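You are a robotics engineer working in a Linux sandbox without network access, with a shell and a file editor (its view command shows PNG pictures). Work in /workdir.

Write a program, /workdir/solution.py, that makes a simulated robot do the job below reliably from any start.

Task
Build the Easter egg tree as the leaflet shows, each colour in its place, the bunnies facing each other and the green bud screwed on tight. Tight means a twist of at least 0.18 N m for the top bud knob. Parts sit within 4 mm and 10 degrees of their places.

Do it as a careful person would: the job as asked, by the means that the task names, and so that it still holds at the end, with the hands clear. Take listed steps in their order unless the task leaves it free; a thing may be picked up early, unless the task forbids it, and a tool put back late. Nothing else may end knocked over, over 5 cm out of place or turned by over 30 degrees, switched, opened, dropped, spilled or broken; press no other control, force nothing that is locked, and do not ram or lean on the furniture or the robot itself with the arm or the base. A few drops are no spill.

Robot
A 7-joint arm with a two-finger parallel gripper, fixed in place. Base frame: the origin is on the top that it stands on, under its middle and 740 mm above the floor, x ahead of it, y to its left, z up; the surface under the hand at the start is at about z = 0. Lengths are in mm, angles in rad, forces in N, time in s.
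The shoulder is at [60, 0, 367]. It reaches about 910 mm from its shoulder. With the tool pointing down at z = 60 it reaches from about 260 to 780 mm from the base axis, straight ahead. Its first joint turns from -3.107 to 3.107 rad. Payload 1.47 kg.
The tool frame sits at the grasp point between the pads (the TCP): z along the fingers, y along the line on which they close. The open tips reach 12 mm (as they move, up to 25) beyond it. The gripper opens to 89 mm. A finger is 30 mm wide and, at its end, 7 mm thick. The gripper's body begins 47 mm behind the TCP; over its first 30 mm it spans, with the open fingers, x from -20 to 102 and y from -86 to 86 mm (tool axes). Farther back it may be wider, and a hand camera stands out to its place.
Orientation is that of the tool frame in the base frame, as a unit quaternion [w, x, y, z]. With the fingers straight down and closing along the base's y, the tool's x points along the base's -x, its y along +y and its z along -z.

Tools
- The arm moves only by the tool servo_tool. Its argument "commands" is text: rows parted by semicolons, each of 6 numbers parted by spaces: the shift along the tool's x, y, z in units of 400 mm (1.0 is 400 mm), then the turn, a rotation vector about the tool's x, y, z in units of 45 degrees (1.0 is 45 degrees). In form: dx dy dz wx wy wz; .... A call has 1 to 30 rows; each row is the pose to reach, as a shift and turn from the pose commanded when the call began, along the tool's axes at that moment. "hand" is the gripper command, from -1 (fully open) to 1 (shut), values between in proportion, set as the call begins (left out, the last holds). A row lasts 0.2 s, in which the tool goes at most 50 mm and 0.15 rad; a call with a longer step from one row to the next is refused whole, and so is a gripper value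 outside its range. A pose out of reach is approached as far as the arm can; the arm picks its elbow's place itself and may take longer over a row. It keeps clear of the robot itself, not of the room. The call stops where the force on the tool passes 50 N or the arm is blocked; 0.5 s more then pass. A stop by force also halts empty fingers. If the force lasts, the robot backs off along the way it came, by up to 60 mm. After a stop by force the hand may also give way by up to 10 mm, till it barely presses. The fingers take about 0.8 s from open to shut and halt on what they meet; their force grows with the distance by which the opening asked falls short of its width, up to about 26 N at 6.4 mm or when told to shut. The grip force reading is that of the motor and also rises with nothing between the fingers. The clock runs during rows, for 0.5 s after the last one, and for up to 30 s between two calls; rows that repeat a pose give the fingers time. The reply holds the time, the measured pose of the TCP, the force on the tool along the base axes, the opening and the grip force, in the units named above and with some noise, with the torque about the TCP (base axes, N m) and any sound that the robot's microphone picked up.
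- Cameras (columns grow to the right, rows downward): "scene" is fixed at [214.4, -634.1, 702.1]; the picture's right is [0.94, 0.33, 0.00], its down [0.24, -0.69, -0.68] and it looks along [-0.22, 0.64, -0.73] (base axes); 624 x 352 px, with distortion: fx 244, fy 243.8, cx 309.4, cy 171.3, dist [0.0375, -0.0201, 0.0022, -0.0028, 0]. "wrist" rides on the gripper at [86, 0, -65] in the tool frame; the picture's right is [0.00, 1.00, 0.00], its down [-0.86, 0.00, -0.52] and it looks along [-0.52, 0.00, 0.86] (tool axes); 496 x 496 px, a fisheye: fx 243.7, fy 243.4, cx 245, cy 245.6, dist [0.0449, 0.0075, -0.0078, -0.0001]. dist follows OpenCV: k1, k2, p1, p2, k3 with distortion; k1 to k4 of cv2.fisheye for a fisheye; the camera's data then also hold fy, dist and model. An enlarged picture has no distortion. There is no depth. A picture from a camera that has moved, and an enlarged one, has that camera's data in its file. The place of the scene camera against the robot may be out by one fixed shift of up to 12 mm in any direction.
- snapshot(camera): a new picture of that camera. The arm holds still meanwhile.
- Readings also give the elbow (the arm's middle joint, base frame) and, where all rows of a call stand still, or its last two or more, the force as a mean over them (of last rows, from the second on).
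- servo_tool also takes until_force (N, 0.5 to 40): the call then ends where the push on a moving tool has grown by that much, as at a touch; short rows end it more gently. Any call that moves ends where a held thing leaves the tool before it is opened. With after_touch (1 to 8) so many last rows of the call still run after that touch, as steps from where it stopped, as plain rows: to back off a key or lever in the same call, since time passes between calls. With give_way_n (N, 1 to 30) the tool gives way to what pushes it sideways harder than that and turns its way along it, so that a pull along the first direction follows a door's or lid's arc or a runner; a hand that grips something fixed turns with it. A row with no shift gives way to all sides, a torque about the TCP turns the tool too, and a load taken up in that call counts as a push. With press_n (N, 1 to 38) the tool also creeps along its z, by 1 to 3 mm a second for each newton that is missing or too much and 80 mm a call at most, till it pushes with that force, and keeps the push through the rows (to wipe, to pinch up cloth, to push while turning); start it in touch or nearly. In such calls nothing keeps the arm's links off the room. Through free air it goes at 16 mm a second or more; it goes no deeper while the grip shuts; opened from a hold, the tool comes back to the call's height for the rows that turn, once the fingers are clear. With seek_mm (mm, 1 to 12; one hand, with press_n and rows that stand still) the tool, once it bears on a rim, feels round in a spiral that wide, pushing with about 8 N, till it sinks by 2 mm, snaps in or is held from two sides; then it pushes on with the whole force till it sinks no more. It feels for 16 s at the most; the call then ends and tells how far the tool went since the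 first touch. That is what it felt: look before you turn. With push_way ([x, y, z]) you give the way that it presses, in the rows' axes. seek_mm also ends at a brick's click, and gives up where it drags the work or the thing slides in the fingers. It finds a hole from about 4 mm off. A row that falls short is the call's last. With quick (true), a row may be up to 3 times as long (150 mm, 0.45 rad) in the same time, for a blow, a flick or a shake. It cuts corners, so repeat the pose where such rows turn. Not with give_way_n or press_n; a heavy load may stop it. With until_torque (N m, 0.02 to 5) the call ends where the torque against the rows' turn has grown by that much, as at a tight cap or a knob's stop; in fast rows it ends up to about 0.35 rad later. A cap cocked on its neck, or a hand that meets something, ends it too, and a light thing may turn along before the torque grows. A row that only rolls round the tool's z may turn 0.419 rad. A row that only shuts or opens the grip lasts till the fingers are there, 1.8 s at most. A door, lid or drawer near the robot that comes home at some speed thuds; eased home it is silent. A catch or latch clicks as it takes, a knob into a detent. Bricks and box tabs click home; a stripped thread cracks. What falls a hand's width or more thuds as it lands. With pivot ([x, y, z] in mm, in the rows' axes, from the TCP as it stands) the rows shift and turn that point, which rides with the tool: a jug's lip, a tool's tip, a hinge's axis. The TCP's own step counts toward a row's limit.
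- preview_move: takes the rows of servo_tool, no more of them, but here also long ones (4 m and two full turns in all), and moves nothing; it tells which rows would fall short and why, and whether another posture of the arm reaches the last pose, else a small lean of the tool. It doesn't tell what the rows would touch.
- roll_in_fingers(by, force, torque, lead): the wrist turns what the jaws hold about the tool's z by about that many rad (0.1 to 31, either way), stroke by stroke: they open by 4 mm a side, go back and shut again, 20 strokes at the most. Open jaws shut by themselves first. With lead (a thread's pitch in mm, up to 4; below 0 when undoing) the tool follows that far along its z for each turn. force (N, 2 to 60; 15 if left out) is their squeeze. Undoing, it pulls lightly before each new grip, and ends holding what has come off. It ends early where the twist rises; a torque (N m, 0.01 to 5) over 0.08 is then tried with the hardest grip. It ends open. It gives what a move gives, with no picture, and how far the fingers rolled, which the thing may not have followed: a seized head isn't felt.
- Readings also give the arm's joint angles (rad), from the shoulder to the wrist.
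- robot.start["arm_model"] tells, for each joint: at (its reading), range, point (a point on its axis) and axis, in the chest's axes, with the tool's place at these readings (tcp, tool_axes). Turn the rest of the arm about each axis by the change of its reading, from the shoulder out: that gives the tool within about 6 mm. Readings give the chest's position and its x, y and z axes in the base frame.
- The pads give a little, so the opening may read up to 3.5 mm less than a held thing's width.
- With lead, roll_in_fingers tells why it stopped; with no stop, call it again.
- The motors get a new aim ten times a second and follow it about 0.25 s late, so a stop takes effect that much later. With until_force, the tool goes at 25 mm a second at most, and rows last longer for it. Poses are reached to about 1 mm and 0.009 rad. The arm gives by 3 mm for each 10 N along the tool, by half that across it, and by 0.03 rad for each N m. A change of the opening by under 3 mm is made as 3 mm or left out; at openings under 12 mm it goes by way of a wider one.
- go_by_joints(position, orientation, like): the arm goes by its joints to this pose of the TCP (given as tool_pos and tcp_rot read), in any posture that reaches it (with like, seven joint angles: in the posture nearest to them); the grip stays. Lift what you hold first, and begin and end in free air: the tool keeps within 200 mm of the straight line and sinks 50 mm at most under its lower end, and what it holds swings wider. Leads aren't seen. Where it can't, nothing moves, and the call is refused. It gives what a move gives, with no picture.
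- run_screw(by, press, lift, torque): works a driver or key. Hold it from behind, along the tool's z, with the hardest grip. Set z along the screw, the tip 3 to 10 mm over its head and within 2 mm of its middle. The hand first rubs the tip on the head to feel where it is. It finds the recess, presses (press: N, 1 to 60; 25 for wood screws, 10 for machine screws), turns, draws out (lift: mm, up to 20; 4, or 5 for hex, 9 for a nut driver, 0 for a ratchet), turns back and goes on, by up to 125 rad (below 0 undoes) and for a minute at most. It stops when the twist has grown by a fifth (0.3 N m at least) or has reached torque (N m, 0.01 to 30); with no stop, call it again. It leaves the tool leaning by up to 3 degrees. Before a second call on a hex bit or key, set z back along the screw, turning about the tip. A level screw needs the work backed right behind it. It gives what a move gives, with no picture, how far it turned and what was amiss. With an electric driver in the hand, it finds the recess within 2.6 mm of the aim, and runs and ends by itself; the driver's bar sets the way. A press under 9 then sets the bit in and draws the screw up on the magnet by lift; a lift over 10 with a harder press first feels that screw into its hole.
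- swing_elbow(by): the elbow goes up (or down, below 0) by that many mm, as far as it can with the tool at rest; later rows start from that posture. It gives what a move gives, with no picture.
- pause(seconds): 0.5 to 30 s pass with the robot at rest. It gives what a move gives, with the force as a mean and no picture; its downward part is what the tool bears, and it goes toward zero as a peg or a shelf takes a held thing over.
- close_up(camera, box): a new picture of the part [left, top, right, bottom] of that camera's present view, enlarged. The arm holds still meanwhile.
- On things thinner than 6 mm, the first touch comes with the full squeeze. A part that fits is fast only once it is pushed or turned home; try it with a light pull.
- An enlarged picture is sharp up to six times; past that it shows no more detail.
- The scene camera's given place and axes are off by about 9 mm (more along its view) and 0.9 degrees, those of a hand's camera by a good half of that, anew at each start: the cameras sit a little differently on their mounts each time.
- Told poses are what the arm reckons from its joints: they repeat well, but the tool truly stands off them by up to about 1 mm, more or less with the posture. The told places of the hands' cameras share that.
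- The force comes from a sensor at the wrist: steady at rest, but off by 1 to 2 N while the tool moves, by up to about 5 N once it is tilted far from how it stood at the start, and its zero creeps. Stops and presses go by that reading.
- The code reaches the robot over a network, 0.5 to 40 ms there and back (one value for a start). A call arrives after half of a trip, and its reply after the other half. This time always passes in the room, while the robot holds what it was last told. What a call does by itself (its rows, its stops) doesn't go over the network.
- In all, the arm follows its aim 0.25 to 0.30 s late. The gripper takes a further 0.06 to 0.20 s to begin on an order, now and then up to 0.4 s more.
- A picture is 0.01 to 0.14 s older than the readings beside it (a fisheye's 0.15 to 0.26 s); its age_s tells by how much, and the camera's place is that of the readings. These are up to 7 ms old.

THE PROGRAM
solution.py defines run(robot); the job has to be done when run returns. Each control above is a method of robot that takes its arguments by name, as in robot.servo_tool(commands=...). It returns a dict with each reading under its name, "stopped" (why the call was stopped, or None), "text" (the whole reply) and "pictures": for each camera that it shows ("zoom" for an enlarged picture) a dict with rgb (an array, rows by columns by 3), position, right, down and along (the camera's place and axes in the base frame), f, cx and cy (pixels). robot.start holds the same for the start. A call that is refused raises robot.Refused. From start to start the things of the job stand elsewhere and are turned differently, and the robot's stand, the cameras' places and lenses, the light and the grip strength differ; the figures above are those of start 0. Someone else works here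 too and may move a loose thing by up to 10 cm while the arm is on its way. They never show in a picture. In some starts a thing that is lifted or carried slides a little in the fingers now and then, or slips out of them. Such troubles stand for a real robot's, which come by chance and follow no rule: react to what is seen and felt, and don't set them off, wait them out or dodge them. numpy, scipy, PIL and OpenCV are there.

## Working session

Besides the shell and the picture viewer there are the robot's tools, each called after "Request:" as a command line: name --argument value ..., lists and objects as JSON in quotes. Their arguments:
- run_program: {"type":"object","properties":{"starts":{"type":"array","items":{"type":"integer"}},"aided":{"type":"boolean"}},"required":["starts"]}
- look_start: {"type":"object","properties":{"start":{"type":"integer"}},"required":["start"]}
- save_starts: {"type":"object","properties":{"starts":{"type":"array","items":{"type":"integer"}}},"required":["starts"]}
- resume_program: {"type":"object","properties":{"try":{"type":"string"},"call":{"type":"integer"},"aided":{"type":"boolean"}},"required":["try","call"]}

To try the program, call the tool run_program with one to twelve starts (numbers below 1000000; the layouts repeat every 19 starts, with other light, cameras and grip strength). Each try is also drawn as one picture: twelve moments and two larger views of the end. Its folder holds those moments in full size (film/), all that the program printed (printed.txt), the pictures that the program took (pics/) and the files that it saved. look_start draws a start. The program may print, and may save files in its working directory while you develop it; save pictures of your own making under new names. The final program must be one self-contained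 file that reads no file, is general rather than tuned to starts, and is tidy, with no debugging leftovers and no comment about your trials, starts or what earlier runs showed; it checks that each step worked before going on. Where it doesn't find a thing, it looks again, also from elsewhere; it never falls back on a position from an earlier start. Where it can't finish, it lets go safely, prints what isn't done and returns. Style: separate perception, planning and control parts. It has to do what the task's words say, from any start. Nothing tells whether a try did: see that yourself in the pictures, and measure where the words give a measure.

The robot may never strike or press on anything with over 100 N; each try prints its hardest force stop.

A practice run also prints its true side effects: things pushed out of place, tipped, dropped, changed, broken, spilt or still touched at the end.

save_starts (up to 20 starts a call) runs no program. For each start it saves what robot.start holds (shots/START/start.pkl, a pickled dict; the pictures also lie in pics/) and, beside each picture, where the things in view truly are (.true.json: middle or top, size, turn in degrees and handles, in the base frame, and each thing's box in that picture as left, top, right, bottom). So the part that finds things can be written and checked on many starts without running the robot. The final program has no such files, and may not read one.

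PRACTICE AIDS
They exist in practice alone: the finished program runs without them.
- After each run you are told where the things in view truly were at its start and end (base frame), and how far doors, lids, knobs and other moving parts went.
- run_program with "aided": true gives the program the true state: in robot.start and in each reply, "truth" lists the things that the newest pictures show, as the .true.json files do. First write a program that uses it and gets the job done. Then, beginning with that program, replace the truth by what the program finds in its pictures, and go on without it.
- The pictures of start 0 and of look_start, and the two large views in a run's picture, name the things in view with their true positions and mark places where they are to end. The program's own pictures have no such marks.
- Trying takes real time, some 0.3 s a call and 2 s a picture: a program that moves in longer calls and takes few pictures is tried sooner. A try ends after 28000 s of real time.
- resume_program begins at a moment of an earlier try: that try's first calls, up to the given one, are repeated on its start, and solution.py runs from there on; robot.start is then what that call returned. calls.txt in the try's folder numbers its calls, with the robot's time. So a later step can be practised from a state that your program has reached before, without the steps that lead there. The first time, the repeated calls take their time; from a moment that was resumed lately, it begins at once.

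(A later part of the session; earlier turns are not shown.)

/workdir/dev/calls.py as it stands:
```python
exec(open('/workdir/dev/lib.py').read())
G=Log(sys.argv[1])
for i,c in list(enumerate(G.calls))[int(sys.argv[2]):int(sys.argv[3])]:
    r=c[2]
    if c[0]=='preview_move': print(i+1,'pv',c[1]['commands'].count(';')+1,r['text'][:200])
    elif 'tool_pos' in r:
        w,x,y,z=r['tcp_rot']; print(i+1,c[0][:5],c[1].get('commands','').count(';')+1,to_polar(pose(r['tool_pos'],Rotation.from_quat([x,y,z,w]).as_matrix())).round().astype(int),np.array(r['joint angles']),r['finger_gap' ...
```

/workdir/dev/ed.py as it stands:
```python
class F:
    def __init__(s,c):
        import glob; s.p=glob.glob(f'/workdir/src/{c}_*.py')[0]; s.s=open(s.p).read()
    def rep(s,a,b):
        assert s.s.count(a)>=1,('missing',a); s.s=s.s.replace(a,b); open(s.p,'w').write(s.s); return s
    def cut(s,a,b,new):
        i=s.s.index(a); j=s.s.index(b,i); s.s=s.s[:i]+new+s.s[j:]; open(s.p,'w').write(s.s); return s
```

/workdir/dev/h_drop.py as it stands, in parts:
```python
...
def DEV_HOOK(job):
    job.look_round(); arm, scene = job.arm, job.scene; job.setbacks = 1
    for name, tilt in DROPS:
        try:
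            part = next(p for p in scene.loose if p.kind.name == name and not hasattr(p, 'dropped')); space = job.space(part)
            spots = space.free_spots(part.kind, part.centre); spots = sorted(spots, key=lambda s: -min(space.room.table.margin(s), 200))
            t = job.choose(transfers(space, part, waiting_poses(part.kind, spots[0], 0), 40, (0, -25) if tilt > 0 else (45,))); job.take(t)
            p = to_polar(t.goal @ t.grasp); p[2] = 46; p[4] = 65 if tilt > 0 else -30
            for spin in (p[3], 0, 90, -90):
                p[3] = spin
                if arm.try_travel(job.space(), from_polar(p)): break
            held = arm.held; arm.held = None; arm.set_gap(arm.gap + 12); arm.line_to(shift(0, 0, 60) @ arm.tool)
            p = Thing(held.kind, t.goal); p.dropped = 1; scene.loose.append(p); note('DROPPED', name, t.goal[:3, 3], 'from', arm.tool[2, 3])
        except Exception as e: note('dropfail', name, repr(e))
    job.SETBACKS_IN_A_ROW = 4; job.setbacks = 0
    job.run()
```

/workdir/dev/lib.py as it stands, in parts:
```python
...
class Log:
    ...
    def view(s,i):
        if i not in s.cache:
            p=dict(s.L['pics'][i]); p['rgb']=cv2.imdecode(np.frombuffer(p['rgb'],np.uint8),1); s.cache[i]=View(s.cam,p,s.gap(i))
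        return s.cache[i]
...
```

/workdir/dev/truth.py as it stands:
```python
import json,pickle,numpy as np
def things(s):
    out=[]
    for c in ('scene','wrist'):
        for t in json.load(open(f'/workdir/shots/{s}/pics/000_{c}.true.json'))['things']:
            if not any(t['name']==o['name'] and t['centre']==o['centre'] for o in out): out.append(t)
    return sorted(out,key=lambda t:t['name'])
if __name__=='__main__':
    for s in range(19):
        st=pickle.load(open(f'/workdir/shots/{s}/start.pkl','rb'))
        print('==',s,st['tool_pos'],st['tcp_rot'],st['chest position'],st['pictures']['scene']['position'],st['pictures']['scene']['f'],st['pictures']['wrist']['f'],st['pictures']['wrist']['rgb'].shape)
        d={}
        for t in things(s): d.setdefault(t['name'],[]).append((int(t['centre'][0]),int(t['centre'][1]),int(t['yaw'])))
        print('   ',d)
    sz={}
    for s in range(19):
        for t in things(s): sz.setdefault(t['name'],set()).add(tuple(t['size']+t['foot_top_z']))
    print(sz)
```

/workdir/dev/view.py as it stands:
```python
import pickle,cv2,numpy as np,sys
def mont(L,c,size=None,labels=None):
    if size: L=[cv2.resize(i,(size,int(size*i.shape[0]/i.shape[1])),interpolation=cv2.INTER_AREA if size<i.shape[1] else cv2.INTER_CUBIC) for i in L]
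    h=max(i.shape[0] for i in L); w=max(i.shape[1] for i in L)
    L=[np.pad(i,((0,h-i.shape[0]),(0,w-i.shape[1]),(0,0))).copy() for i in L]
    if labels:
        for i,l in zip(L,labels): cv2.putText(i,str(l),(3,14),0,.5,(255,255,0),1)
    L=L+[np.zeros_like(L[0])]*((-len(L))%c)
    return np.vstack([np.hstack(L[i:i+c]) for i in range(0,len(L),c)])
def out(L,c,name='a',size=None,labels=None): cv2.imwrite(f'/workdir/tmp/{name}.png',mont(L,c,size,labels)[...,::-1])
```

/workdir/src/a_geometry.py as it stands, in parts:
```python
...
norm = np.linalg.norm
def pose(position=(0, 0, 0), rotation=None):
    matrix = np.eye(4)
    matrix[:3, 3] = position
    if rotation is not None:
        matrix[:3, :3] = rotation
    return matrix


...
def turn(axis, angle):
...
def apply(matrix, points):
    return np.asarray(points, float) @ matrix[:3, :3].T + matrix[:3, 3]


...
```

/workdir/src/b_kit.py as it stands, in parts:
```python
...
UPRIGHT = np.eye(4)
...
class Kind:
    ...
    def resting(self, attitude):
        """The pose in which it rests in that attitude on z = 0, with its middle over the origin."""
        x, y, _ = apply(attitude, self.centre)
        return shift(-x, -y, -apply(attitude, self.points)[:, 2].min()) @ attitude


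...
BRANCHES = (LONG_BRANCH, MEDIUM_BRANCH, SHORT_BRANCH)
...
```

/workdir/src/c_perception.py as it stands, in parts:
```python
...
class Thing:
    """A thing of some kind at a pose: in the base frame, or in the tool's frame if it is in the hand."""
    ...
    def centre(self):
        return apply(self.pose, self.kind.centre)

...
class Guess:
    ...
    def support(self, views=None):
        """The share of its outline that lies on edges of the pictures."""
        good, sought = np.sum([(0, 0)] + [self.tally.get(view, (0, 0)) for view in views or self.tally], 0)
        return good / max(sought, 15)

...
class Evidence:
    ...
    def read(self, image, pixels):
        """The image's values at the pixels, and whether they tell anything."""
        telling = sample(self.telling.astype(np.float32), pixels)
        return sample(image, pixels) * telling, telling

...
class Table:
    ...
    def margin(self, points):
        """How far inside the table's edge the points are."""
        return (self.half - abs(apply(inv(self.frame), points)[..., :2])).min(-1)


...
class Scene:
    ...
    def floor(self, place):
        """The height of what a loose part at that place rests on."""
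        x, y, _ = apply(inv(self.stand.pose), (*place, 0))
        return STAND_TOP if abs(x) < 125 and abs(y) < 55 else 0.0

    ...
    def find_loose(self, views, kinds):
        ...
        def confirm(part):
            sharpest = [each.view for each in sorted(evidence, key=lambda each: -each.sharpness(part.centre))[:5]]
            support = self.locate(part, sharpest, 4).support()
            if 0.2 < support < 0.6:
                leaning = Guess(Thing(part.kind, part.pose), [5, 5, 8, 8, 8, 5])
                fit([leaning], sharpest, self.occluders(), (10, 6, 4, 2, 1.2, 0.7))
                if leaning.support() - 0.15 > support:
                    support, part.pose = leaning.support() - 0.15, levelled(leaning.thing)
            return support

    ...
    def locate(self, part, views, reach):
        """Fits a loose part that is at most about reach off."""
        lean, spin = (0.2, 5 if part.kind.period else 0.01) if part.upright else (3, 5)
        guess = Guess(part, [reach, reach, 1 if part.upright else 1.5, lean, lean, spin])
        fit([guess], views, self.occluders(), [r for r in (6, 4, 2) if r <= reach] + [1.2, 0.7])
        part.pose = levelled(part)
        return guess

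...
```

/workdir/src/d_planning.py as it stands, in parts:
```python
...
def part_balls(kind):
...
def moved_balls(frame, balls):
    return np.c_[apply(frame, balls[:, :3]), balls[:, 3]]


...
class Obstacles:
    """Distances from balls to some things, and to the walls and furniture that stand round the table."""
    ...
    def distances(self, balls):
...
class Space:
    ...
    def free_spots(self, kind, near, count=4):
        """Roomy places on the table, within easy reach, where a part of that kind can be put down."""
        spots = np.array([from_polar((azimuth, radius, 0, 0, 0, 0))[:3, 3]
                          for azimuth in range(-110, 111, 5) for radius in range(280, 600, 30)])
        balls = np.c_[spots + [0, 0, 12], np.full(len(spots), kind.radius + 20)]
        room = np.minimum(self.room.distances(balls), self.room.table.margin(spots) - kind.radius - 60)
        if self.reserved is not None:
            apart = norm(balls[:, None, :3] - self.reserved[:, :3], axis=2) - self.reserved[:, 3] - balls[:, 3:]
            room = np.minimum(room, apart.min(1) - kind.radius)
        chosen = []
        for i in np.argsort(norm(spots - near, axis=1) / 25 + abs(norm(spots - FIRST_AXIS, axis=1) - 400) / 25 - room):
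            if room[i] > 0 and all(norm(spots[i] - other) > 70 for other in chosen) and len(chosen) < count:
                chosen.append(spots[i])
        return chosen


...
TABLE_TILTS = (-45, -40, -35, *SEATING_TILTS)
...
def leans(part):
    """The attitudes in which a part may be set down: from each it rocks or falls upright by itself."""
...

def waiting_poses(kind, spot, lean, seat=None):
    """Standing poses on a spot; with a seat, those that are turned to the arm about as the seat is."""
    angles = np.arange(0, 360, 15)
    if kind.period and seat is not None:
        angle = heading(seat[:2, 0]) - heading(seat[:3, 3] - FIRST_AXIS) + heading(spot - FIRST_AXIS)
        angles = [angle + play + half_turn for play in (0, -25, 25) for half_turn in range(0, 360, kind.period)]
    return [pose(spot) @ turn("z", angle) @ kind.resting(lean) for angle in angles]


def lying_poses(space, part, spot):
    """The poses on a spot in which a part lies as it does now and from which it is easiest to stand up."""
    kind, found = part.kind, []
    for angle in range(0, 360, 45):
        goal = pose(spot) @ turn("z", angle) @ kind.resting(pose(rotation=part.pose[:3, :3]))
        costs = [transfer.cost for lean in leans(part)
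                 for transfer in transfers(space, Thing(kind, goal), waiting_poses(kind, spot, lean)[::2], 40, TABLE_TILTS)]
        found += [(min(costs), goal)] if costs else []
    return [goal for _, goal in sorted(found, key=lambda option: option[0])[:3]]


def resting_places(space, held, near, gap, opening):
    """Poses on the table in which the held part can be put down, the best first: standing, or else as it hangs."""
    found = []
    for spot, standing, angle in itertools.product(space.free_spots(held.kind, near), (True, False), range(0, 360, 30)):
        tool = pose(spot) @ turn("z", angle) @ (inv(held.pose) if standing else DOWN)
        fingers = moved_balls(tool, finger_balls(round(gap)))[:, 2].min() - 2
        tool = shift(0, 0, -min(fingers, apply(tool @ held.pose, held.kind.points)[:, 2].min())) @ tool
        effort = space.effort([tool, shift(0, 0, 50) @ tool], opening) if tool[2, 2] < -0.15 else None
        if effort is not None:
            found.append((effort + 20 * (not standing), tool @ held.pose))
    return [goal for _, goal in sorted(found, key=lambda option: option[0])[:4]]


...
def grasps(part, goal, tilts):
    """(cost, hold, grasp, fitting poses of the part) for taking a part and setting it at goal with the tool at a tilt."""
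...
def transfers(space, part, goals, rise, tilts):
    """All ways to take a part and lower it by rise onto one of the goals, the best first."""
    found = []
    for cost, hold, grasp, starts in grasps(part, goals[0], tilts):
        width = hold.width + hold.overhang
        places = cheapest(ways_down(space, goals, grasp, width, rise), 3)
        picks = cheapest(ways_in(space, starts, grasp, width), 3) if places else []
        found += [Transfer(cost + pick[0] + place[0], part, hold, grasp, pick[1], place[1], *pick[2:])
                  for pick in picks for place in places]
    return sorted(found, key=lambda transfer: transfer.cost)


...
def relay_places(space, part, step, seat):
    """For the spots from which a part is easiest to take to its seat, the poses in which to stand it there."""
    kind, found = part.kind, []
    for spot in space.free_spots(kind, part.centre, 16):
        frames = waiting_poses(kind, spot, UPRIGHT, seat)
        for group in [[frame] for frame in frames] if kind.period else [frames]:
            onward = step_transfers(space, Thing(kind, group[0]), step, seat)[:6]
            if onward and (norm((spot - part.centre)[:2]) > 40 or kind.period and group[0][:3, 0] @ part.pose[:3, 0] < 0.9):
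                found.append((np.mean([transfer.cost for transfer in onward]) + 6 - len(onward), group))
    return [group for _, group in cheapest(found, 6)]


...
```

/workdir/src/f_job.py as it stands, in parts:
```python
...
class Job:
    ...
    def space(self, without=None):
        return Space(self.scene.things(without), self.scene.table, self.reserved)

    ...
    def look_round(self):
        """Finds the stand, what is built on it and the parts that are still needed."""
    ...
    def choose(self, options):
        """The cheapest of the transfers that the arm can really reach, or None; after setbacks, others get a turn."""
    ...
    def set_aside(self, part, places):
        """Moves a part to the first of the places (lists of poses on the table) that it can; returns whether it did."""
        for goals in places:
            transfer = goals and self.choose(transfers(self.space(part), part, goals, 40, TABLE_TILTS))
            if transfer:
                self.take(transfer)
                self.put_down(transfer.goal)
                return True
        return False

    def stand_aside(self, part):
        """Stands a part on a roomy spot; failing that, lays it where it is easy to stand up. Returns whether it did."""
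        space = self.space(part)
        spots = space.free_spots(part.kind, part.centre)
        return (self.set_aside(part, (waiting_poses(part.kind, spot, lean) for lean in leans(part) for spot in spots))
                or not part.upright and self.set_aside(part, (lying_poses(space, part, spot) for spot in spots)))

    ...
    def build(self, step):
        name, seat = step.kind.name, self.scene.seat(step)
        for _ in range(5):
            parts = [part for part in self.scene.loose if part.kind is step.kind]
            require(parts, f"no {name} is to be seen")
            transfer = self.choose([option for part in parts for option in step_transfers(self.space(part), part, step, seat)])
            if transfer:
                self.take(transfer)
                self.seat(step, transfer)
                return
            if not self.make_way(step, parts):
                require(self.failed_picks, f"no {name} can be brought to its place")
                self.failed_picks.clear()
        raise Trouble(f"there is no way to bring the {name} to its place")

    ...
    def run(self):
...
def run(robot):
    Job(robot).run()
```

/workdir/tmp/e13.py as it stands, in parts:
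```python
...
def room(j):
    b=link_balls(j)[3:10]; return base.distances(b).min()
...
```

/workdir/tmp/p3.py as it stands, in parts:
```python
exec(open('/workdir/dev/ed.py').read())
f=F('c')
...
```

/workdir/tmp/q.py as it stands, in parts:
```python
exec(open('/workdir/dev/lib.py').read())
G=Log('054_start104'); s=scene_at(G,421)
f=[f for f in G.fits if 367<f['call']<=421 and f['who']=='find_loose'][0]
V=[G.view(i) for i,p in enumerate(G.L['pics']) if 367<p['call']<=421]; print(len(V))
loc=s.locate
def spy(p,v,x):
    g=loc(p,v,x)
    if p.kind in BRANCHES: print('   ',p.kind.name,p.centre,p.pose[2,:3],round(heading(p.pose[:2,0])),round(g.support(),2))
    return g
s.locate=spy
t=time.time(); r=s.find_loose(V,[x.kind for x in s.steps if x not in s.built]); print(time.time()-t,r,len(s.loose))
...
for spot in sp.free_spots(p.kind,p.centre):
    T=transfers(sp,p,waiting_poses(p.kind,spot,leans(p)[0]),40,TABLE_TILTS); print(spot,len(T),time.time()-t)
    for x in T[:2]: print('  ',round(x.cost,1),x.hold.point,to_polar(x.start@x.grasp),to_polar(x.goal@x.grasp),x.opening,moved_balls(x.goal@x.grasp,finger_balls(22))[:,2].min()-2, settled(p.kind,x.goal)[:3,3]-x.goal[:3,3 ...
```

View /workdir/tmp/a.png

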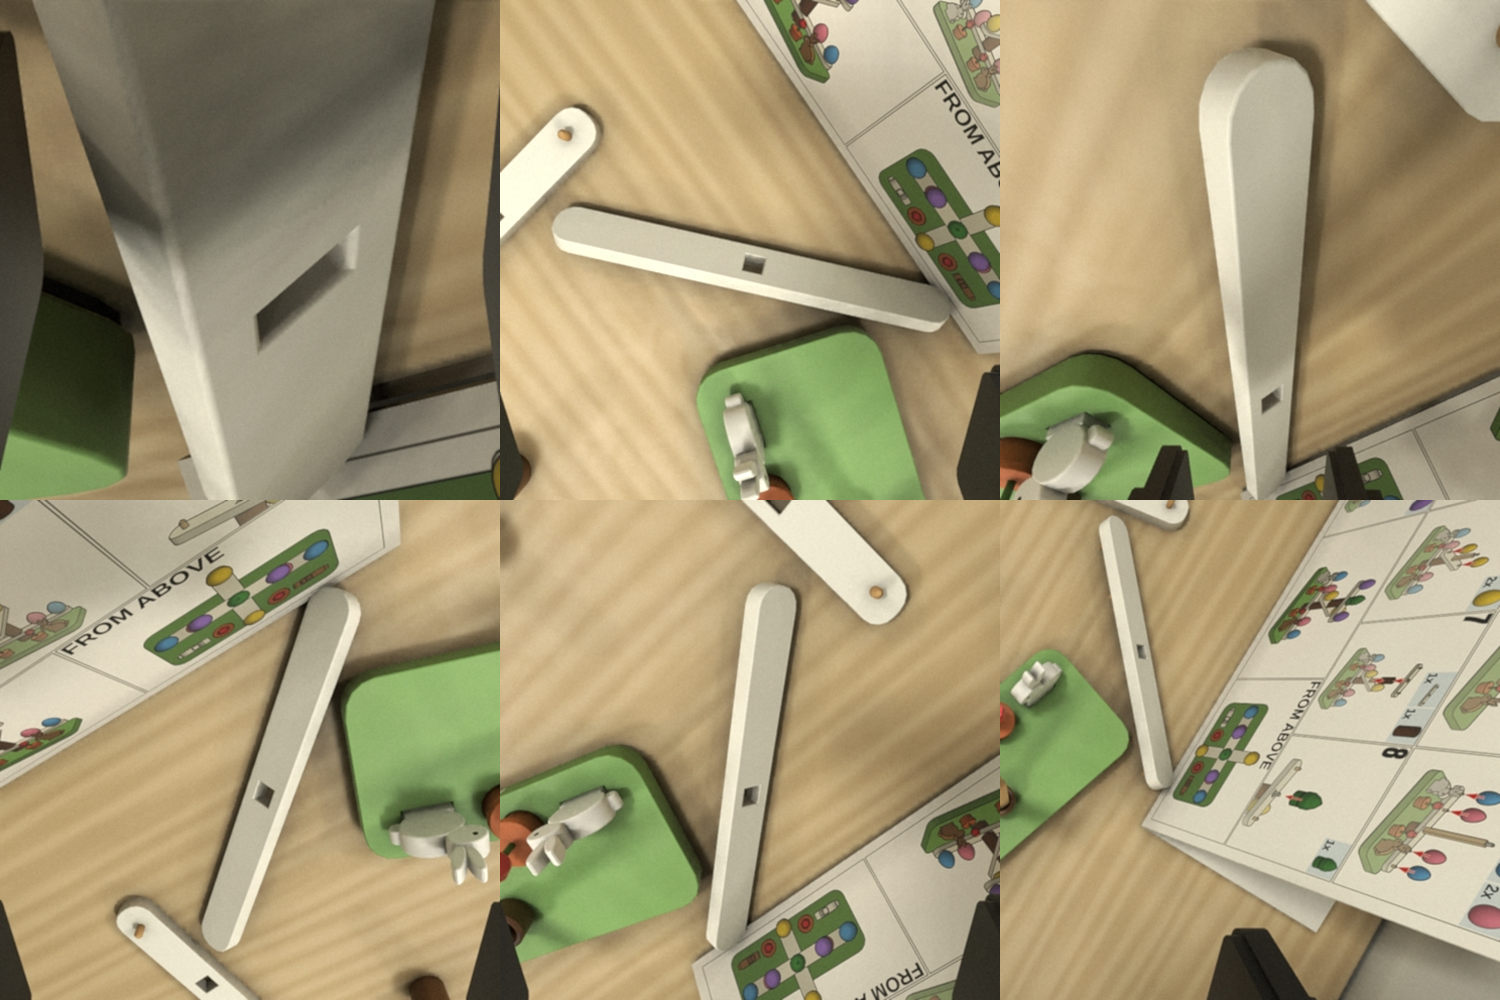

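```bash
cd /workdir; cp -r src tmp/src_056; cat > tmp/e1.py <<'E'
exec(open('/workdir/dev/ed.py').read())
F('d').rep('''        """Roomy places on the table, within easy reach, where a part of that kind can be put down."""''',
'''        """Roomy places on the table, within easy reach, for a part of that kind; a long one may fit only some ways round."""''') \
.rep('''            if room[i] > 0 and all(norm(spots[i] - other) > 70 for other in chosen) and len(chosen) < count:
                chosen.append(spots[i])
        return chosen
''','''            if room[i] > min(0, 50 - kind.radius) and all(norm(spots[i] - other) > 70 for other in chosen):
                chosen.append(spots[i])
        return chosen[:count]

    def has_room(self, kind, frame):
        """Whether a part can be put down in that pose."""
        balls = moved_balls(frame, part_balls(kind))
        if self.reserved is not None and Obstacles([Thing(kind, frame)]).distances(self.reserved).min() < 20:
            return False
        return self.room.distances(balls).min() > 12 and self.room.table.margin(balls[:, :3]).min() > 50
''') \
.rep('''def waiting_poses(kind, spot, lean, seat=None):''','''def waiting_poses(space, kind, spot, lean, seat=None):''') \
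.rep('''    return [pose(spot) @ turn("z", angle) @ kind.resting(lean) for angle in angles]
''','''    frames = [pose(spot) @ turn("z", angle) @ kind.resting(lean) for angle in angles]
    return [frame for frame in frames if space.has_room(kind, frame)]
''') \
.rep('''        costs = [transfer.cost for lean in leans(part)
                 for transfer in transfers(space, Thing(kind, goal), waiting_poses(kind, spot, lean)[::2], 40, TABLE_TILTS)]
        found += [(min(costs), goal)] if costs else []
''','''        onward = [waiting_poses(space, kind, spot, lean)[::2] for lean in leans(part) if space.has_room(kind, goal)]
        costs = [transfer.cost for goals in onward for transfer in transfers(space, Thing(kind, goal), goals, 40, TABLE_TILTS)]
        found += [(min(costs), goal)] if costs else []
''') \
.rep('''        if effort is not None:
            found.append((effort + 20 * (not standing), tool @ held.pose))''','''        if effort is not None and space.has_room(held.kind, tool @ held.pose):
            found.append((effort + 20 * (not standing), tool @ held.pose))''') \
.rep('''    for cost, hold, grasp, starts in grasps(part, goals[0], tilts):
        width''','''    for cost, hold, grasp, starts in grasps(part, goals[0], tilts) if goals else ():
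        width''') \
.rep('''        frames = waiting_poses(kind, spot, UPRIGHT, seat)
        for group in [[frame] for frame in frames] if kind.period else [frames]:''','''        frames = waiting_poses(space, kind, spot, UPRIGHT, seat)
        for group in [[frame] for frame in frames] if kind.period or not frames else [frames]:''')
F('f').rep('''            transfer = goals and self.choose(''','''            transfer = self.choose(''') \
.rep('''        return (self.set_aside(part, (waiting_poses(part.kind, spot, lean) for lean in leans(part) for spot in spots))''',
'''        return (self.set_aside(part, (waiting_poses(space, part.kind, spot, lean) for lean in leans(part) for spot in spots))''')
F('c').rep('''            support = self.locate(part, sharpest, 4).support()
''','''            support = self.locate(part, sharpest, 4).support()
            sunk = self.floor(part.centre[:2]) - apply(part.pose, part.kind.points)[:, 2].min()
            support -= np.clip((sunk - 2) / 10, 0, 0.3) * (part.kind in BRANCHES and not part.upright)
''')
E
python3 tmp/e1.py; sed -i 's/waiting_poses(p.kind,spot/waiting_poses(sp,p.kind,spot/' tmp/q.py; sed -i 's/waiting_poses(part.kind, spots\[0\], 0)/waiting_poses(space, part.kind, spots[0], UPRIGHT)/' dev/h_drop.py; grep -n waiting_poses dev/*.py; python3 tmp/q.py
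```

```text
dev/h_drop.py:9:            t = job.choose(transfers(space, part, waiting_poses(space, part.kind, spots[0], UPRIGHT), 40, (0, -25) if tilt > 0 else (45,))); job.take(t)
21
    long branch [370.73 395.8    9.53] [ 0.01  0.66 -0.75] -51 0.93
    long branch [369.15 394.26  14.74] [0.01 0.97 0.23] -51 0.75
    long branch [377.15 400.84  13.78] [-0.02  0.97 -0.22] 129 0.83
    long branch [374.44 400.23  10.67] [-0. -0.  1.] 131 0.47
    long branch [377.53 401.54   9.19] [ 0.01  0.96 -0.29] 129 0.84
    medium branch [265.29 526.18  10.33] [0. 0. 1.] 6 0.73
    medium branch [264.98 528.33   3.22] [-0.01  0.75 -0.67] -174 0.72
    medium branch [265.83 520.76   7.52] [-0.    0.98  0.22] 6 0.71
    medium branch [264.67 530.27   7.5 ] [-0.01  0.98 -0.21] -174 0.75
    medium branch [265.19 522.12   6.96] [-0.02  0.48 -0.88] 6 0.87
    short branch [221.15 653.55   9.61] [-0. -0.  1.] 112 0.81
    short branch [225.69 652.61   5.12] [-0.02  0.83 -0.56] 112 0.8
    short branch [218.31 650.57   7.27] [ 0.05  0.52 -0.85] -69 0.84
    short branch [212.97 646.98  16.08] [0.1  0.98 0.17] -69 0.45
    short branch [224.21 648.37  15.58] [-0.03  0.98 -0.2 ] 112 0.61
14.506769180297852 [(array([370.73, 395.8 ,   9.53]), np.float64(125.49027850793861))] 14
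[370.73 395.8    9.53] [[  0.63  -0.59  -0.51 376.55]
 [ -0.78  -0.47  -0.42 400.63]
 [  0.01   0.66  -0.75  18.19]
 [  0.     0.     0.     1.  ]]
[504.33 119.06   0.  ] 3 0.7320067882537842
   10.3 (-84, np.float64(3.0), 6.0) [ 61.54 512.16  31.26  67.39  -0.66 -48.86] [  8.36 525.42  36.59 -23.36  -0.    38.  ] 25.0 6.410335461384317 [ -1.27  -4.74 -10.66]
   10.9 (-84, np.float64(3.0), 6.0) [ 61.54 512.16  31.26  67.39  -0.66 -48.86] [  4.15 446.27  36.59 -79.15   0.    38.  ] 25.0 6.410335461384317 [ -4.74  -1.27 -10.66]
[ 60. 280.   0.] 3 1.2271294593811035
   7.2 (-84, np.float64(3.0), 6.0) [ 61.54 512.16  31.26  67.39  -0.66 -48.86] [100.29 346.37  36.59  49.71   0.    38.  ] 25.0 6.410335461384317 [  2.45   4.25 -10.66]
   7.3 (-84, np.float64(3.0), 6.0) [ 61.54 512.16  31.26  67.39  -0.66 -48.86] [ 97.08 357.47  36.59  37.92   0.    38.  ] 25.0 6.410335461384317 [  3.47   3.47 -10.66]
[ 27.75 368.59   0.  ] 2 1.472280502319336
   7.3 (-84, np.float64(3.0), 6.0) [ 61.54 512.16  31.26  67.39  -0.66 -48.86] [ 99.76 449.86  36.59  35.24   0.    38.  ] 25.0 6.410335461384317 [  3.47   3.47 -10.66]
   7.9 (-84, np.float64(3.0), 6.0) [ 61.54 512.16  31.26  67.39  -0.66 -48.86] [ 91.33 452.71  36.59  -1.33   0.    38.  ] 25.0 6.410335461384317 [  4.91   0.   -10.66]
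[132.47 270.46   0.  ] 1 1.77170729637146
   7.7 (-84, np.float64(3.0), 6.0) [ 61.54 512.16  31.26  67.39  -0.66 -48.86] [ 93.03 270.06  36.59 101.97  -0.    38.  ] 25.0 6.410335461384317 [ -1.27   4.74 -10.66]
```

```bash
cd /workdir; cat dev/make.py; cat dev/suffix.py | head -120; sed -n 360,370p runs/054_start104/calls.txt | cut -c1-150; python3 dev/calls.py 054_start104 364 370 | cut -c1-200
```

```text
"""make.py [final] | [resume RUN CALL] [hook FILE]"""
import glob,sys,pickle,numpy as np
a=sys.argv[1:]; s=''.join(open(f).read() for f in sorted(glob.glob('/workdir/src/[a-f]_*.py')))
if 'final' not in a:
    res='None'
    if 'resume' in a:
        i=a.index('resume'); L=pickle.load(open(sorted(glob.glob(f'/workdir/runs/{a[i+1]}*/log.pkl'))[0],'rb')); print(sorted(L['states']))
        res='__import__("pickle").loads(%r)'%pickle.dumps(L['states'][int(a[i+2])])
    s+='\nRESUME = '+res+'\nDEV_HOOK = lambda job: job.run()\n'+open('/workdir/dev/suffix.py').read()
    if 'hook' in a: s+=open(a[a.index('hook')+1]).read()
compile(s,'solution.py','exec'); open('/workdir/solution.py','w').write(s)


# ---- DEV LOGGING (not in the final file)
import pickle, time, traceback, os, sys
np.set_printoptions(precision=1, suppress=True, linewidth=170)
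LOG = dict(calls=[], pics=[], fits=[], notes=[], states={})
def _vec(T): v = to_vector(T); v[3:] = np.degrees(v[3:]); return v
def note(*a):
    LOG['notes'].append('[%d] ' % len(LOG['calls']) + ' '.join(str(x) for x in a))
USUAL = ('stops so far', 'out of reach, approached as far as the arm can: row 1', 'clock', 'tool_pos', 'tcp_rot', 'contact_force', 'ft_torque', 'finger_gap', 'grip_force', 'joint', 'elbow', 'chest', 'mean force', 'stopped', 'fingers rolled', 'strokes')
class Recorder:
    def __init__(s, robot): s.r = robot; s.start = robot.start; s.Refused = robot.Refused
    def __getattr__(s, name):
        def call(**kw):
            t = time.time(); reply = getattr(s.r, name)(**kw)
            for k, p in reply.get('pictures', {}).items():
                p['index'] = len(LOG['pics']); LOG['pics'].append({**p, 'rgb': cv2.imencode('.png', p['rgb'])[1].tobytes(), 'call': len(LOG['calls']) + 1})
            LOG['calls'].append((name, kw, {k: v for k, v in reply.items() if k != 'pictures'}, time.time() - t))
            if name not in ('snapshot', 'close_up', 'preview_move'):
                odd = [l for l in reply['text'].split('\n') if not l.startswith(USUAL)]
                if odd: note('ODD', odd)
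            return reply
        return call
_fit = fit
def _th(t): return (t.kind.name, t.pose.copy(), t.in_hand)
def fit(guesses, views, around=(), reaches=(4, 2, 1, 0.6), mount_spread=None):
    e0 = views[0].camera.error if views else None
    _fit(guesses, views, around, reaches, mount_spread)
    who = sys._getframe(1).f_code.co_name
    LOG['fits'].append(dict(who=who, call=len(LOG['calls']), views=[(v.picture['index'], v.gap) for v in views], around=[_th(t) for t in [*around, *(views[-1].hand[1:] if views else [])] if all(t is not g.thing for g in guesses)],
        reaches=reaches, e0=e0, error=views[0].camera.error, wood=views[0].camera.wood,
        guesses=[dict(thing=_th(g.thing), first=g.first, frame=g.frame, spread=g.spread, support=g.support(), views=g.views and [v.picture['index'] for v in g.views]) for g in guesses]))
    g = guesses[-1]
    if sys._getframe(2).f_code.co_name not in ('find_loose', 'confirm') and who != 'find_loose':
        d = _vec(inv(g.frame) @ g.thing.pose @ inv(g.first) @ g.frame); wide = who in ('attempt', 'track_branch', 'sits')
        note(' #%d' % (len(LOG['fits']) - 1), who, g.thing.kind.name, d, 's%.2f' % g.support(), '!' * bool(not wide and who not in ('find_fixtures', 'calibrate') and (g.support() < 0.7 or norm(d[:3]) > (4.5 if who == 'locate' else 2.5))))
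_presence = presence
def presence(view, thing, others):
    r = _presence(view, thing, others)
    if r is not None: note(' #p%d presence' % view.picture['index'], thing.kind.name, '%.2f' % r, '')
    return r
def _wrap(cls, name, after=None):
    f = getattr(cls, name)
    def g(self, *a, **k):
        try: r = f(self, *a, **k)
        except Trouble as e:
            if not getattr(e, 'noted', 0): e.noted = 1; note('TROUBLE in', name, e)
            raise
        if after: after(self, r, *a, **k)
        return r
    setattr(cls, name, g)
def _state(job):
    s = job.scene
    return dict(table=(s.table.frame, s.table.half), leaflet=s.leaflet.pose, stand=s.stand.pose, loose=[_th(t) for t in s.loose], built={job.steps.index(k): t.pose for k, t in s.built.items()},
                error=job.arm.camera.error, wood=job.arm.camera.wood, offset=job.arm.offset, held=job.arm.held and _th(job.arm.held), grip_gap=job.arm.grip_gap, release_gap=job.arm.release_gap, tight=(job.bud_grasp, job.bud_twist))
def _keep(job, *a, **k): LOG['states'][len(LOG['calls'])] = _state(job)
KINDS = {k.name: k for k in [s.kind for s in leaflet_steps()] + [STAND, LEAFLET, ROBOT_BASE]}
def restore(job, st):
    s = job.scene; s.table = Table(*st['table']); s.leaflet = Thing(LEAFLET, st['leaflet']); s.stand = Thing(STAND, st['stand'])
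    s.loose = [Thing(KINDS[n], p) for n, p, _ in st['loose']]; s.built = {job.steps[i]: Thing(job.steps[i].kind, p) for i, p in st['built'].items()}
    job.arm.camera.error, job.arm.camera.wood, job.arm.camera.calibrated = st['error'], st['wood'], True; job.bud_grasp, job.bud_twist = st['tight'] if isinstance(st.get('tight'), tuple) else (None, None)
    if st.get('held'): job.arm.held, job.arm.grip_gap = Thing(KINDS[st['held'][0]], st['held'][1], True), st['grip_gap']; job.arm.release_gap = st.get('release_gap', st['grip_gap'] + 10)
def _chosen(job, t, *a, **k):
    if t: note('plan', t.part.kind.name, '' if t.part.upright else 'LYING', 'c%.1f' % t.cost, 'hold', t.hold.point, np.round(to_polar(t.start @ t.grasp)[:5]).astype(int), np.round(to_polar(t.goal @ t.grasp)[:5]).astype(int), '!' * bool(t.cost > 12))
    else: note('plan none of', len(a[0]))
_wrap(Job, 'choose', _chosen)
_wrap(Job, 'look_round', lambda j, r: (note('LOOKED mount', _vec(j.arm.camera.error), 'found', len(j.scene.loose), 'of', len(j.missing()), [t.kind.name for t in j.scene.loose if not t.upright]), _keep(j)))
_wrap(Job, 'build', lambda j, r, s: (note('BUILT', s.kind.name, ''), _keep(j)))
_wrap(Job, 'take', lambda j, r, t: note('taken gap', j.arm.gap, ''))
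_wrap(Job, 'work')
_wrap(Job, 'inspect')
_wrap(Job, 'put_down', lambda j, r, g: (note('PUT DOWN', j.scene.loose[-1].kind.name), _keep(j)))
_wrap(Arm, 'feel', lambda a, r, way, steps, force, **k: note('feel', force, r, a.tool[:3, 3], LOG['calls'][-1][2]['contact_force'], '!' * (force > 5)))
_wrap(Arm, 'twist', lambda a, r: note('twist %.3f' % r, 'grip', max(c[2].get('grip_force', 0) for c in LOG['calls'][-5:])))
_wrap(Job, 'insert', lambda j, r, s: note('home', (inv(j.scene.seat(s)) @ j.arm.tool @ j.arm.held.pose)[:3, 3], ''))
_wrap(Arm, 'command', lambda a, r, name, **k: name != 'servo_tool' and note(name, r, a.told, LOG['calls'][-1][2].get('fingers rolled', ''), '' if name != 'roll_in_fingers' else '.'))
_track_held = Scene.track_held
def _track(self, held, views, play):
    first = held.pose; r = _track_held(self, held, views, play); d = _vec(held.pose @ inv(first)); m = norm(apply(held.pose, held.kind.centre) - apply(first, held.kind.centre))
    if m > 1.2 or norm(d[3:]) > 3 or r < 0.7: note('SLID', held.kind.name, '%.1f mm %.1f deg s%.2f' % (m, norm(d[3:]), r))
    return r
Scene.track_held = _track
_wrap(Scene, 'track_branch', lambda s, r, step, v: note('branch', step.kind.name, _vec(inv(s.seat(step)) @ s.built[step].pose), 's%.2f' % r, '!' * bool(r < 0.7)))
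_wrap(Scene, 'doubts', lambda s, r, v: r and note('DOUBTS', [x.kind.name for x in r]))
_wrap(Job, 'unwind' if 0 else 'free_hand')
if RESUME:
    _look = Job.look_round
    def _first(j): restore(j, RESUME); _keep(j); Job.look_round = _look
    Job.look_round = _first
def run(robot):
    t0 = time.time(); job = None
    try:
        job = Job(Recorder(robot)); DEV_HOOK(job)
    except Exception as e:
        note('EXC', traceback.format_exc()[-700:] if not isinstance(e, Trouble) else e); print(LOG['notes'][-1])
    try: _keep(job)
    except Exception: pass
    print('%d calls %d pics %.0fs (robot %.0fs)' % (len(LOG['calls']), len(LOG['pics']), time.time() - t0, sum(c[3] for c in LOG['calls'])))
    pickle.dump(LOG, open('log.pkl', 'wb')); open('notes.txt', 'w').write('\n'.join(LOG['notes']) + '\n')

_free_run = Space.free_run
def _fr(self, joints, tools):
    r = _free_run(self, joints, tools)
    if r < len(tools): note('CUT', r, 'of', len(tools), joints, '!')
    return r
Space.free_run = _fr
_stand_move = stand_move
def stand_move(scene, steps, worth):
    r = _stand_move(scene, steps, worth)
    if r: note('MOVE STAND', r[0][:2, 3] - scene.stand.pose[:2, 3], _vec(inv(scene.stand.pose) @ r[0])[5].round(), '!')
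    return r
_wrap(Job, 'place_stand', _keep)
_wrap(Scene, 'sits', lambda s, r, step, v: r is not True and note('SITS', step.kind.name, r, '!' * (r is False)))
360 493.3 s snapshot
361 493.3 s close_up
362 495.1 s servo_tool
363 497.6 s servo_tool
364 497.6 s snapshot
365 497.6 s close_up
366 498.0 s preview_move
367 500.8 s servo_tool
368 500.9 s preview_move
369 505.8 s servo_tool
370 509.6 s servo_tool
366 pv 6 every row is in reach
367 servo 22 [ 49 506 160 -82 -25   0] [0.25 0.5  0.5  1.99 0.25 0.84 1.11] 20.5 [-0.3, -0.4, -0.9] stopped in row 12: the held thing left the tool; the commanded pose is now the measured one
368 pv 6 every row is in reach
369 servo 22 [ 80 412 306  22   9   0] [ 0.66 -0.34  0.66  2.41  0.37  0.89 -0.69] 20.5 [-0.4, 0.1, 0.0] 
370 servo 16 [100 350 400  90  31   0] [ 1.11 -0.36  0.25  2.23  0.58  1.51 -2.08] 20.5 [0.2, 0.2, -1.0] 
```

```bash
cd /workdir; python3 dev/t_find.py 052_start1 052_start15 052_start18 052_start6 > tmp/f1.txt & python3 dev/t_find.py 052_start7 052_start16 050_start9 050_start12 > tmp/f2.txt; wait; cat tmp/f1.txt tmp/f2.txt | cut -c1-250
```

```text
052_start1 19 27s medium branch 174,-132 y0 s0.76; white bunny 11,63 y0 s0.71; brown bunny -55,-3 y0 s0.71
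052_start15 19 24s white bunny 0,0 y0 s0.75
052_start18 19 28s long branch 1,-1 y0 s0.77; white bunny 1,-0 y0 s0.77; brown bunny 46,25 y0 s0.72
052_start6 19 25s white bunny -2,1 y1 s0.77; brown bunny -76,-40 y0 s0.79; pink egg -2,2 y0 s0.92; pink egg -1,2 y0 s0.99; blue egg -1,2 y0 s1.00; yellow egg -1,2 y0 s0.98; purple egg -1,2 y0 s0.98
052_start7 19 32s medium branch 0,1 y-0 s0.79; short branch 0,0 y-0 s0.72; white bunny -0,0 y-0 s0.79; brown bunny 16,78 y0 s0.79; tulip 61,22 y0 s0.73
052_start16 19 26s white bunny -1,-1 y1 s0.70; short sleeve 0,0 y0 s0.80
050_start9 19 27s medium branch 1,1 y-0 s0.69; short branch -0,-1 y0 s0.75; white bunny -1,-1 y0 s0.73; brown bunny -56,9 y0 s0.63
050_start12 19 23s short branch -0,0 y1 s0.78
```

```bash
cd /workdir; cat > dev/h_again.py <<'E'

def DEV_HOOK(job):
    job.look_round(); job.setbacks = 1
    job.run()
E
python3 dev/make.py resume 054_start104 421 hook dev/h_again.py
```

```text
[99, 115, 152, 191, 230, 277, 306, 345, 421, 516, 635, 755, 874, 993, 1112, 1114]
```

Request:
resume_program --try "054_start104" --call 367

```text
start 104: the program ran to its end; ended at 2074 s after 1023 calls; force stops 0; side effects: none; picture: runs/056_start104/film.png
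truly, at the start (base frame, mm): tree stand middle [278.0, 195.0, 97.0], turned -123.0 degrees; short trunk sleeve middle [41.0, 406.0, 11.0], turned -108.0 degrees; long branch middle [408.0, 503.0, 12.0], turned 91.0 degrees; painted egg middle [361.0, -100.0, 21.0], turned 77.0 degrees; painted egg middle [140.0, -261.0, 21.0], turned 96.0 degrees; painted egg middle [424.0, -118.0, 21.0], turned 109.0 degrees; painted egg middle [176.0, -170.0, 21.0], turned 64.0 degrees; long trunk sleeve middle [81.0, 499.0, 25.0], turned 128.0 degrees; medium branch middle [265.0, 525.0, 12.0], turned 6.0 degrees; painted egg middle [201.0, -17.0, 21.0], turned -26.0 degrees; painted egg middle [419.0, -220.0, 21.0], turned -99.0 degrees; long trunk sleeve middle [160.0, 391.0, 25.0], turned -84.0 degrees; short branch middle [221.0, 653.0, 12.0], turned 112.0 degrees; painted egg middle [252.0, -143.0, 21.0], turned 66.0 degrees; painted egg middle [416.0, -24.0, 21.0], turned -94.0 degrees; wooden bunny middle [294.0, -45.0, 38.0], turned -108.0 degrees
truly, at the end (base frame, mm): tree stand middle [310.0, 227.0, 97.0], turned -111.0 degrees; short trunk sleeve middle [328.0, 220.0, 34.0], turned -127.0 degrees; long branch middle [329.0, 220.0, 56.0], turned -111.0 degrees; painted egg middle [350.0, 276.0, 78.0], turned 146.0 degrees; painted egg middle [307.0, 163.0, 78.0], turned 61.0 degrees; painted egg middle [367.0, 321.0, 78.0], turned 176.0 degrees; painted egg middle [290.0, 119.0, 78.0], turned 41.0 degrees; long trunk sleeve middle [329.0, 220.0, 82.0], turned 94.0 degrees; medium branch middle [328.0, 220.0, 118.0], turned -21.0 degrees; painted egg middle [394.0, 195.0, 140.0], turned -62.0 degrees; painted egg middle [263.0, 245.0, 140.0], turned 90.0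 degrees; long trunk sleeve middle [329.0, 220.0, 144.0], turned -104.0 degrees; short branch middle [329.0, 220.0, 180.0], turned 69.0 degrees; painted egg middle [309.0, 168.0, 201.0], turned -2.0 degrees; painted egg middle [349.0, 272.0, 201.0], turned -11.0 degrees; wooden bunny middle [310.0, 324.0, 53.0], turned -110.0 degrees
Setback: the long branch is not where it was.
Setback: the long branch has slipped out of the hand.
The tree is built and the bud is tight.
1023 calls 296 pics 774s (robot 545s)
```

```bash
cd /workdir; dev/n 056_start104 | cut -c1-220 | head -50; grep -n "long branch" runs/056_start104/notes.txt | cut -c1-200 | head -60
```

```text
== 056_start104
[67] LOOKED mount [ 4.2  5.9  1.8  0.1 -0.3 -0.3] found 14 of 14 ['long branch', 'bud']
[86] SLID long branch 1.5 mm 0.9 deg s0.97
[98] PUT DOWN long branch
[108]  #125 locate long branch [ 6.1 -3.7 -0.4 -0.   0.  -3.1] s0.12 !
[108] TROUBLE in take the long branch is not where it was
[203] LOOKED mount [ 4.2  5.9  1.8  0.1 -0.3 -0.3] found 14 of 14 ['long branch', 'bud']
[233] PUT DOWN long branch
[253] TROUBLE in command the long branch has slipped out of the hand
[348] LOOKED mount [ 4.2  5.9  1.8  0.1 -0.3 -0.3] found 14 of 14 ['bud']
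[451] ODD ["out of reach, approached as far as the arm can: row 3 (row 3: the arm would meet the robot's body; short by 11.0 mm and 0.122 rad)"]
[508] SLID blue egg 2.2 mm 4.7 deg s0.87
[783] feel 7 True [338.2 244.6 204.7] [-0.9, 0.3, -0.7] !
[786] feel 9 True [338.2 244.5 196. ] [-0.3, 0.4, 0.3] !
[794] plan bud LYING c12.0 hold (0, 0, np.float64(26.1)) [ 66 769  29 156 -25] [ 65 553  28  22 -25] !
[819] PUT DOWN bud
[846] PUT DOWN bud
[880] roll_in_fingers None [328.4 220.2 217.5] 19.548 .
[886] roll_in_fingers the twist at the wrist rose to the torque asked for [328.4 219.8 213.1] 18.204 .
[892] roll_in_fingers the twist at the wrist rose to the torque asked for [328.7 220.2 217. ] 0.017 .
[911] twist 0.297 grip 28.3
[953] branch short branch [ 0.3 -0.1 -0.1  0.  -0.2 -0.4] s0.51 !
55:[43]  #16 confirm long branch [ -3.3  -3.8   5.8  13.5 -19.2  -0.6] s0.58 !
69:[67]  #68 confirm long branch [ -2.3  -1.6  -3.6 -16.1  20.5  -0.5] s0.78 !
82:[67] LOOKED mount [ 4.2  5.9  1.8  0.1 -0.3 -0.3] found 14 of 14 ['long branch', 'bud']
84:[71] plan long branch LYING c11.1 hold (-84, np.float64(3.0), 6.0) [ 62 512  31  68   0] [  5 424  37 -95   0] 
85:[77]  #119 locate long branch [ 0.4 -0.7 -0.6 -0.4  0.2 -0.2] s0.93 
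86:[82]  #120 locate long branch [-0.4  0.2  0.4  0.   0.1  0.2] s0.96 
87:[86]  #121 attempt long branch [ 0.4 -0.1  0.2  0.2 -0.7  0.6] s0.97 
88:[86]  #122 attempt long branch [ 0.5 -0.2  0.2  0.3 -0.9  0.4] s0.94 
89:[86] SLID long branch 1.5 mm 0.9 deg s0.97
91:[93]  #123 attempt long branch [ 0.   0.  -0.   0.   0.1  0.1] s0.84 
92:[93]  #124 attempt long branch [ 0.5  0.3  0.2  0.1  1.1 -0.6] s0.92 
94:[98] PUT DOWN long branch
96:[103] plan long branch  c4.6 hold (40, 0, 7.5) [  11  438   31 -101  -25] [ 42 381  75  27 -25] 
97:[108]  #125 locate long branch [ 6.1 -3.7 -0.4 -0.   0.  -3.1] s0.12 !
98:[108] TROUBLE in take the long branch is not where it was
217:[203] LOOKED mount [ 4.2  5.9  1.8  0.1 -0.3 -0.3] found 14 of 14 ['long branch', 'bud']
219:[207] plan long branch LYING c1.2 hold (0, np.float64(3.0), 6.0) [  14  472   41 -109    0] [ 12 466  37  18   0] 
220:[212]  #253 locate long branch [-0.  -0.1  0.3  0.   0.9 -0. ] s0.95 
221:[219]  #254 locate long branch [-0.1 -0.1 -0.1  0.  -0.1  0. ] s0.95 
222:[223]  #255 attempt long branch [-0.2  0.  -0.1 -0.1 -0.3 -0. ] s0.98 
223:[223]  #256 attempt long branch [-0.4  0.  -0.3 -0.3 -0.4 -0. ] s0.98 
226:[228]  #257 attempt long branch [0. 0. 0. 0. 0. 0.] s0.87 
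227:[228]  #258 attempt long branch [ 0.1  0.1  0.1  0.2 -0.2  0.3] s0.89 
229:[233] PUT DOWN long branch
230:[237] plan long branch  c11.1 hold (40, 0, 7.5) [  12  427   31 -162  -25] [ 42 381  74  27 -25] 
232:[244]  #259 locate long branch [-0.2  1.4 -1.9  0.1 -0.2 -0.4] s0.95 
233:[251]  #260 locate long branch [-0.1 -0.2  0.4 -0.1  0.1 -0. ] s0.97 
234:[253] TROUBLE in command the long branch has slipped out of the hand
331:[348]  #284 confirm long branch [ 0.3 -0.  -1.2 -1.1 -0.8 -0. ] s0.72 
332:[348]  #286 confirm long branch [ 0.2  0.1 -0.6  0.2  0.1 -0. ] s0.74 
333:[348]  #288 confirm long branch [-0.5  1.4  0.   0.1  0.1 -0. ] s0.40 !
334:[348]  #290 confirm long branch [ 1.   1.9  1.  -0.2 -0.1 -0. ] s0.42 !
346:[352] plan long branch  c11.1 hold (40, 0, 7.5) [  12  425   30 -163  -25] [ 42 382  75  27 -25] 
348:[359]  #334 locate long branch [ 0.7 -0.4 -0.7  0.  -0.1 -0. ] s0.97 
349:[366]  #335 locate long branch [-0.3 -0.   0.1 -0.1 -0.1  0. ] s0.97 
350:[370]  #336 attempt long branch [-0.2 -0.   0.1 -0.3  0.   0.1] s0.97 
351:[370]  #337 attempt long branch [-0.3 -0.   0.1 -0.4 -0.   0.1] s0.97 
355:[378]  #338 attempt long branch [ 0.  -0.   0.  -0.  -0.  -0.1] s0.97 
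356:[378]  #339 attempt long branch [ 0.  -0.1  0.1  0.1  0.  -0.1] s0.97 
358:[381]  #341 attempt long branch [-0. -0.  0.  0. -0. -0.] s0.95 
359:[381]  #342 attempt long branch [-0.1 -0.   0.2  0.3  0.1 -0. ] s0.95 
364:[391]  #p134 presence long branch 1.00 
365:[391]  #p135 presence long branch 1.00 
366:[391]  #344 sits long branch [ 0.5 -0.3  0.  -0.3  0.1 -0.2] s0.98 
367:[391]  #345 sits long branch [ 0.5 -0.3  0.5 -0.7  0.3 -0.1] s0.99 
368:[391] BUILT long branch 
378:[415]  #353 track_branch long branch [ 0.3  0.4  0.3 -0.2 -0.4  0. ] s0.99 
379:[415]  #354 track_branch long branch [ 0.4  0.4  0.8 -0.2  1.5  0. ] s0.99 
380:[415]  #355 track_branch long branch [ 0.2  0.4 -0.5 -0.4 -2.2  0. ] s0.98 
381:[415] branch long branch [ 0.3  0.4  0.3 -0.2 -0.4  0. ] s0.99 
385:[418]  #359 track_branch long branch [ 0.4  0.3  0.1 -0.3 -0.3 -0. ] s0.99 
386:[418]  #360 track_branch long branch [ 0.4  0.3  0.1 -0.3  2.2 -0. ] s0.99 
387:[418]  #361 track_branch long branch [ 0.4  0.3  0.1 -0.3 -2.7 -0. ] s0.99 
388:[418] branch long branch [ 0.4  0.3  0.1 -0.3 -0.2  0. ] s0.99 
391:[428]  #362 track_branch long branch [-0.1  0.4  0.1  0.  -2.3 -0.1] s0.96 
392:[428]  #363 track_branch long branch [ 0.   0.4  0.3  0.2 -0.2 -0.1] s0.97 
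393:[428]  #364 track_branch long branch [-0.1  0.3 -0.4 -0.2 -4.2 -0.2] s0.89 
394:[428] branch long branch [ 0.3  0.4  0.3  0.2 -2.7 -0.1] s0.97 
417:[471]  #374 track_branch long branch [ 0.7  0.7 -1.1 -0.  -1.7  0.2] s1.00 
418:[471]  #375 track_branch long branch [ 0.3  0.6 -0.3 -0.1  0.2  0.1] s1.00 
```

```bash
cd /workdir; python3 dev/calls.py 056_start104 91 106 | cut -c1-170; cat > tmp/q2.py <<'E'
exec(open('/workdir/dev/lib.py').read())
G=Log('056_start104')
I=[i for i,p in enumerate(G.L['pics']) if 84<p['call']<=108]
out([G.view(i).picture['rgb'] for i in I],3,'a',400)
E
python3 tmp/q2.py
```

```text
95 servo 6 [  5 424  57 -95  -1  38] [-1.81 -0.85  2.2   2.5   2.72  0.55 -0.35] 12.2 [0.0, 0.2, 1.7] 
96 servo 27 [  5 425  45 -96  -2  38] [-1.83 -0.89  2.22  2.49  2.75  0.58 -0.35] 12.2 [0.3, 0.4, 1.1] stopped in row 8: the force on the tool changed by as much as was a
97 servo 3 [  5 424  45 -95  -1  38] [-1.83 -0.9   2.22  2.49  2.74  0.57 -0.35] 22.1 [-0.2, 0.6, 0.5] 
98 servo 9 [  5 394  84 -96  -1  38] [-1.67 -0.74  2.08  2.62  2.7   0.51 -0.37] 22.1 [0.0, 0.5, 0.7] 
99 pv 2 every row is in reach
100 servo 13 [  5 392 381 -95  -1   0] [-1.19 -0.65  0.99  2.15  0.56  1.41  1.17] 22.1 [-0.1, 0.3, -0.5] 
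101 swing 1 [  5 393 380 -95  -1   0] [-0.56 -0.35  0.55  2.18  0.21  1.26  1.48] 22.1 [0.1, 0.0, -0.1] 
102 pv 3 every row is in reach
103 pv 6 every row is in reach
104 servo 3 [  5 393 380 -95  -1   0] [-0.56 -0.35  0.55  2.18  0.21  1.26  1.48] 41.3 [0.0, 0.4, -0.4] 
105 pv 3 every row is in reach
106 servo 13 [  9 436  96 -99 -24   0] [-0.54  0.44  0.56  2.36  0.47  0.45  1.12] 41.3 [-0.4, -0.1, -0.5] 
```

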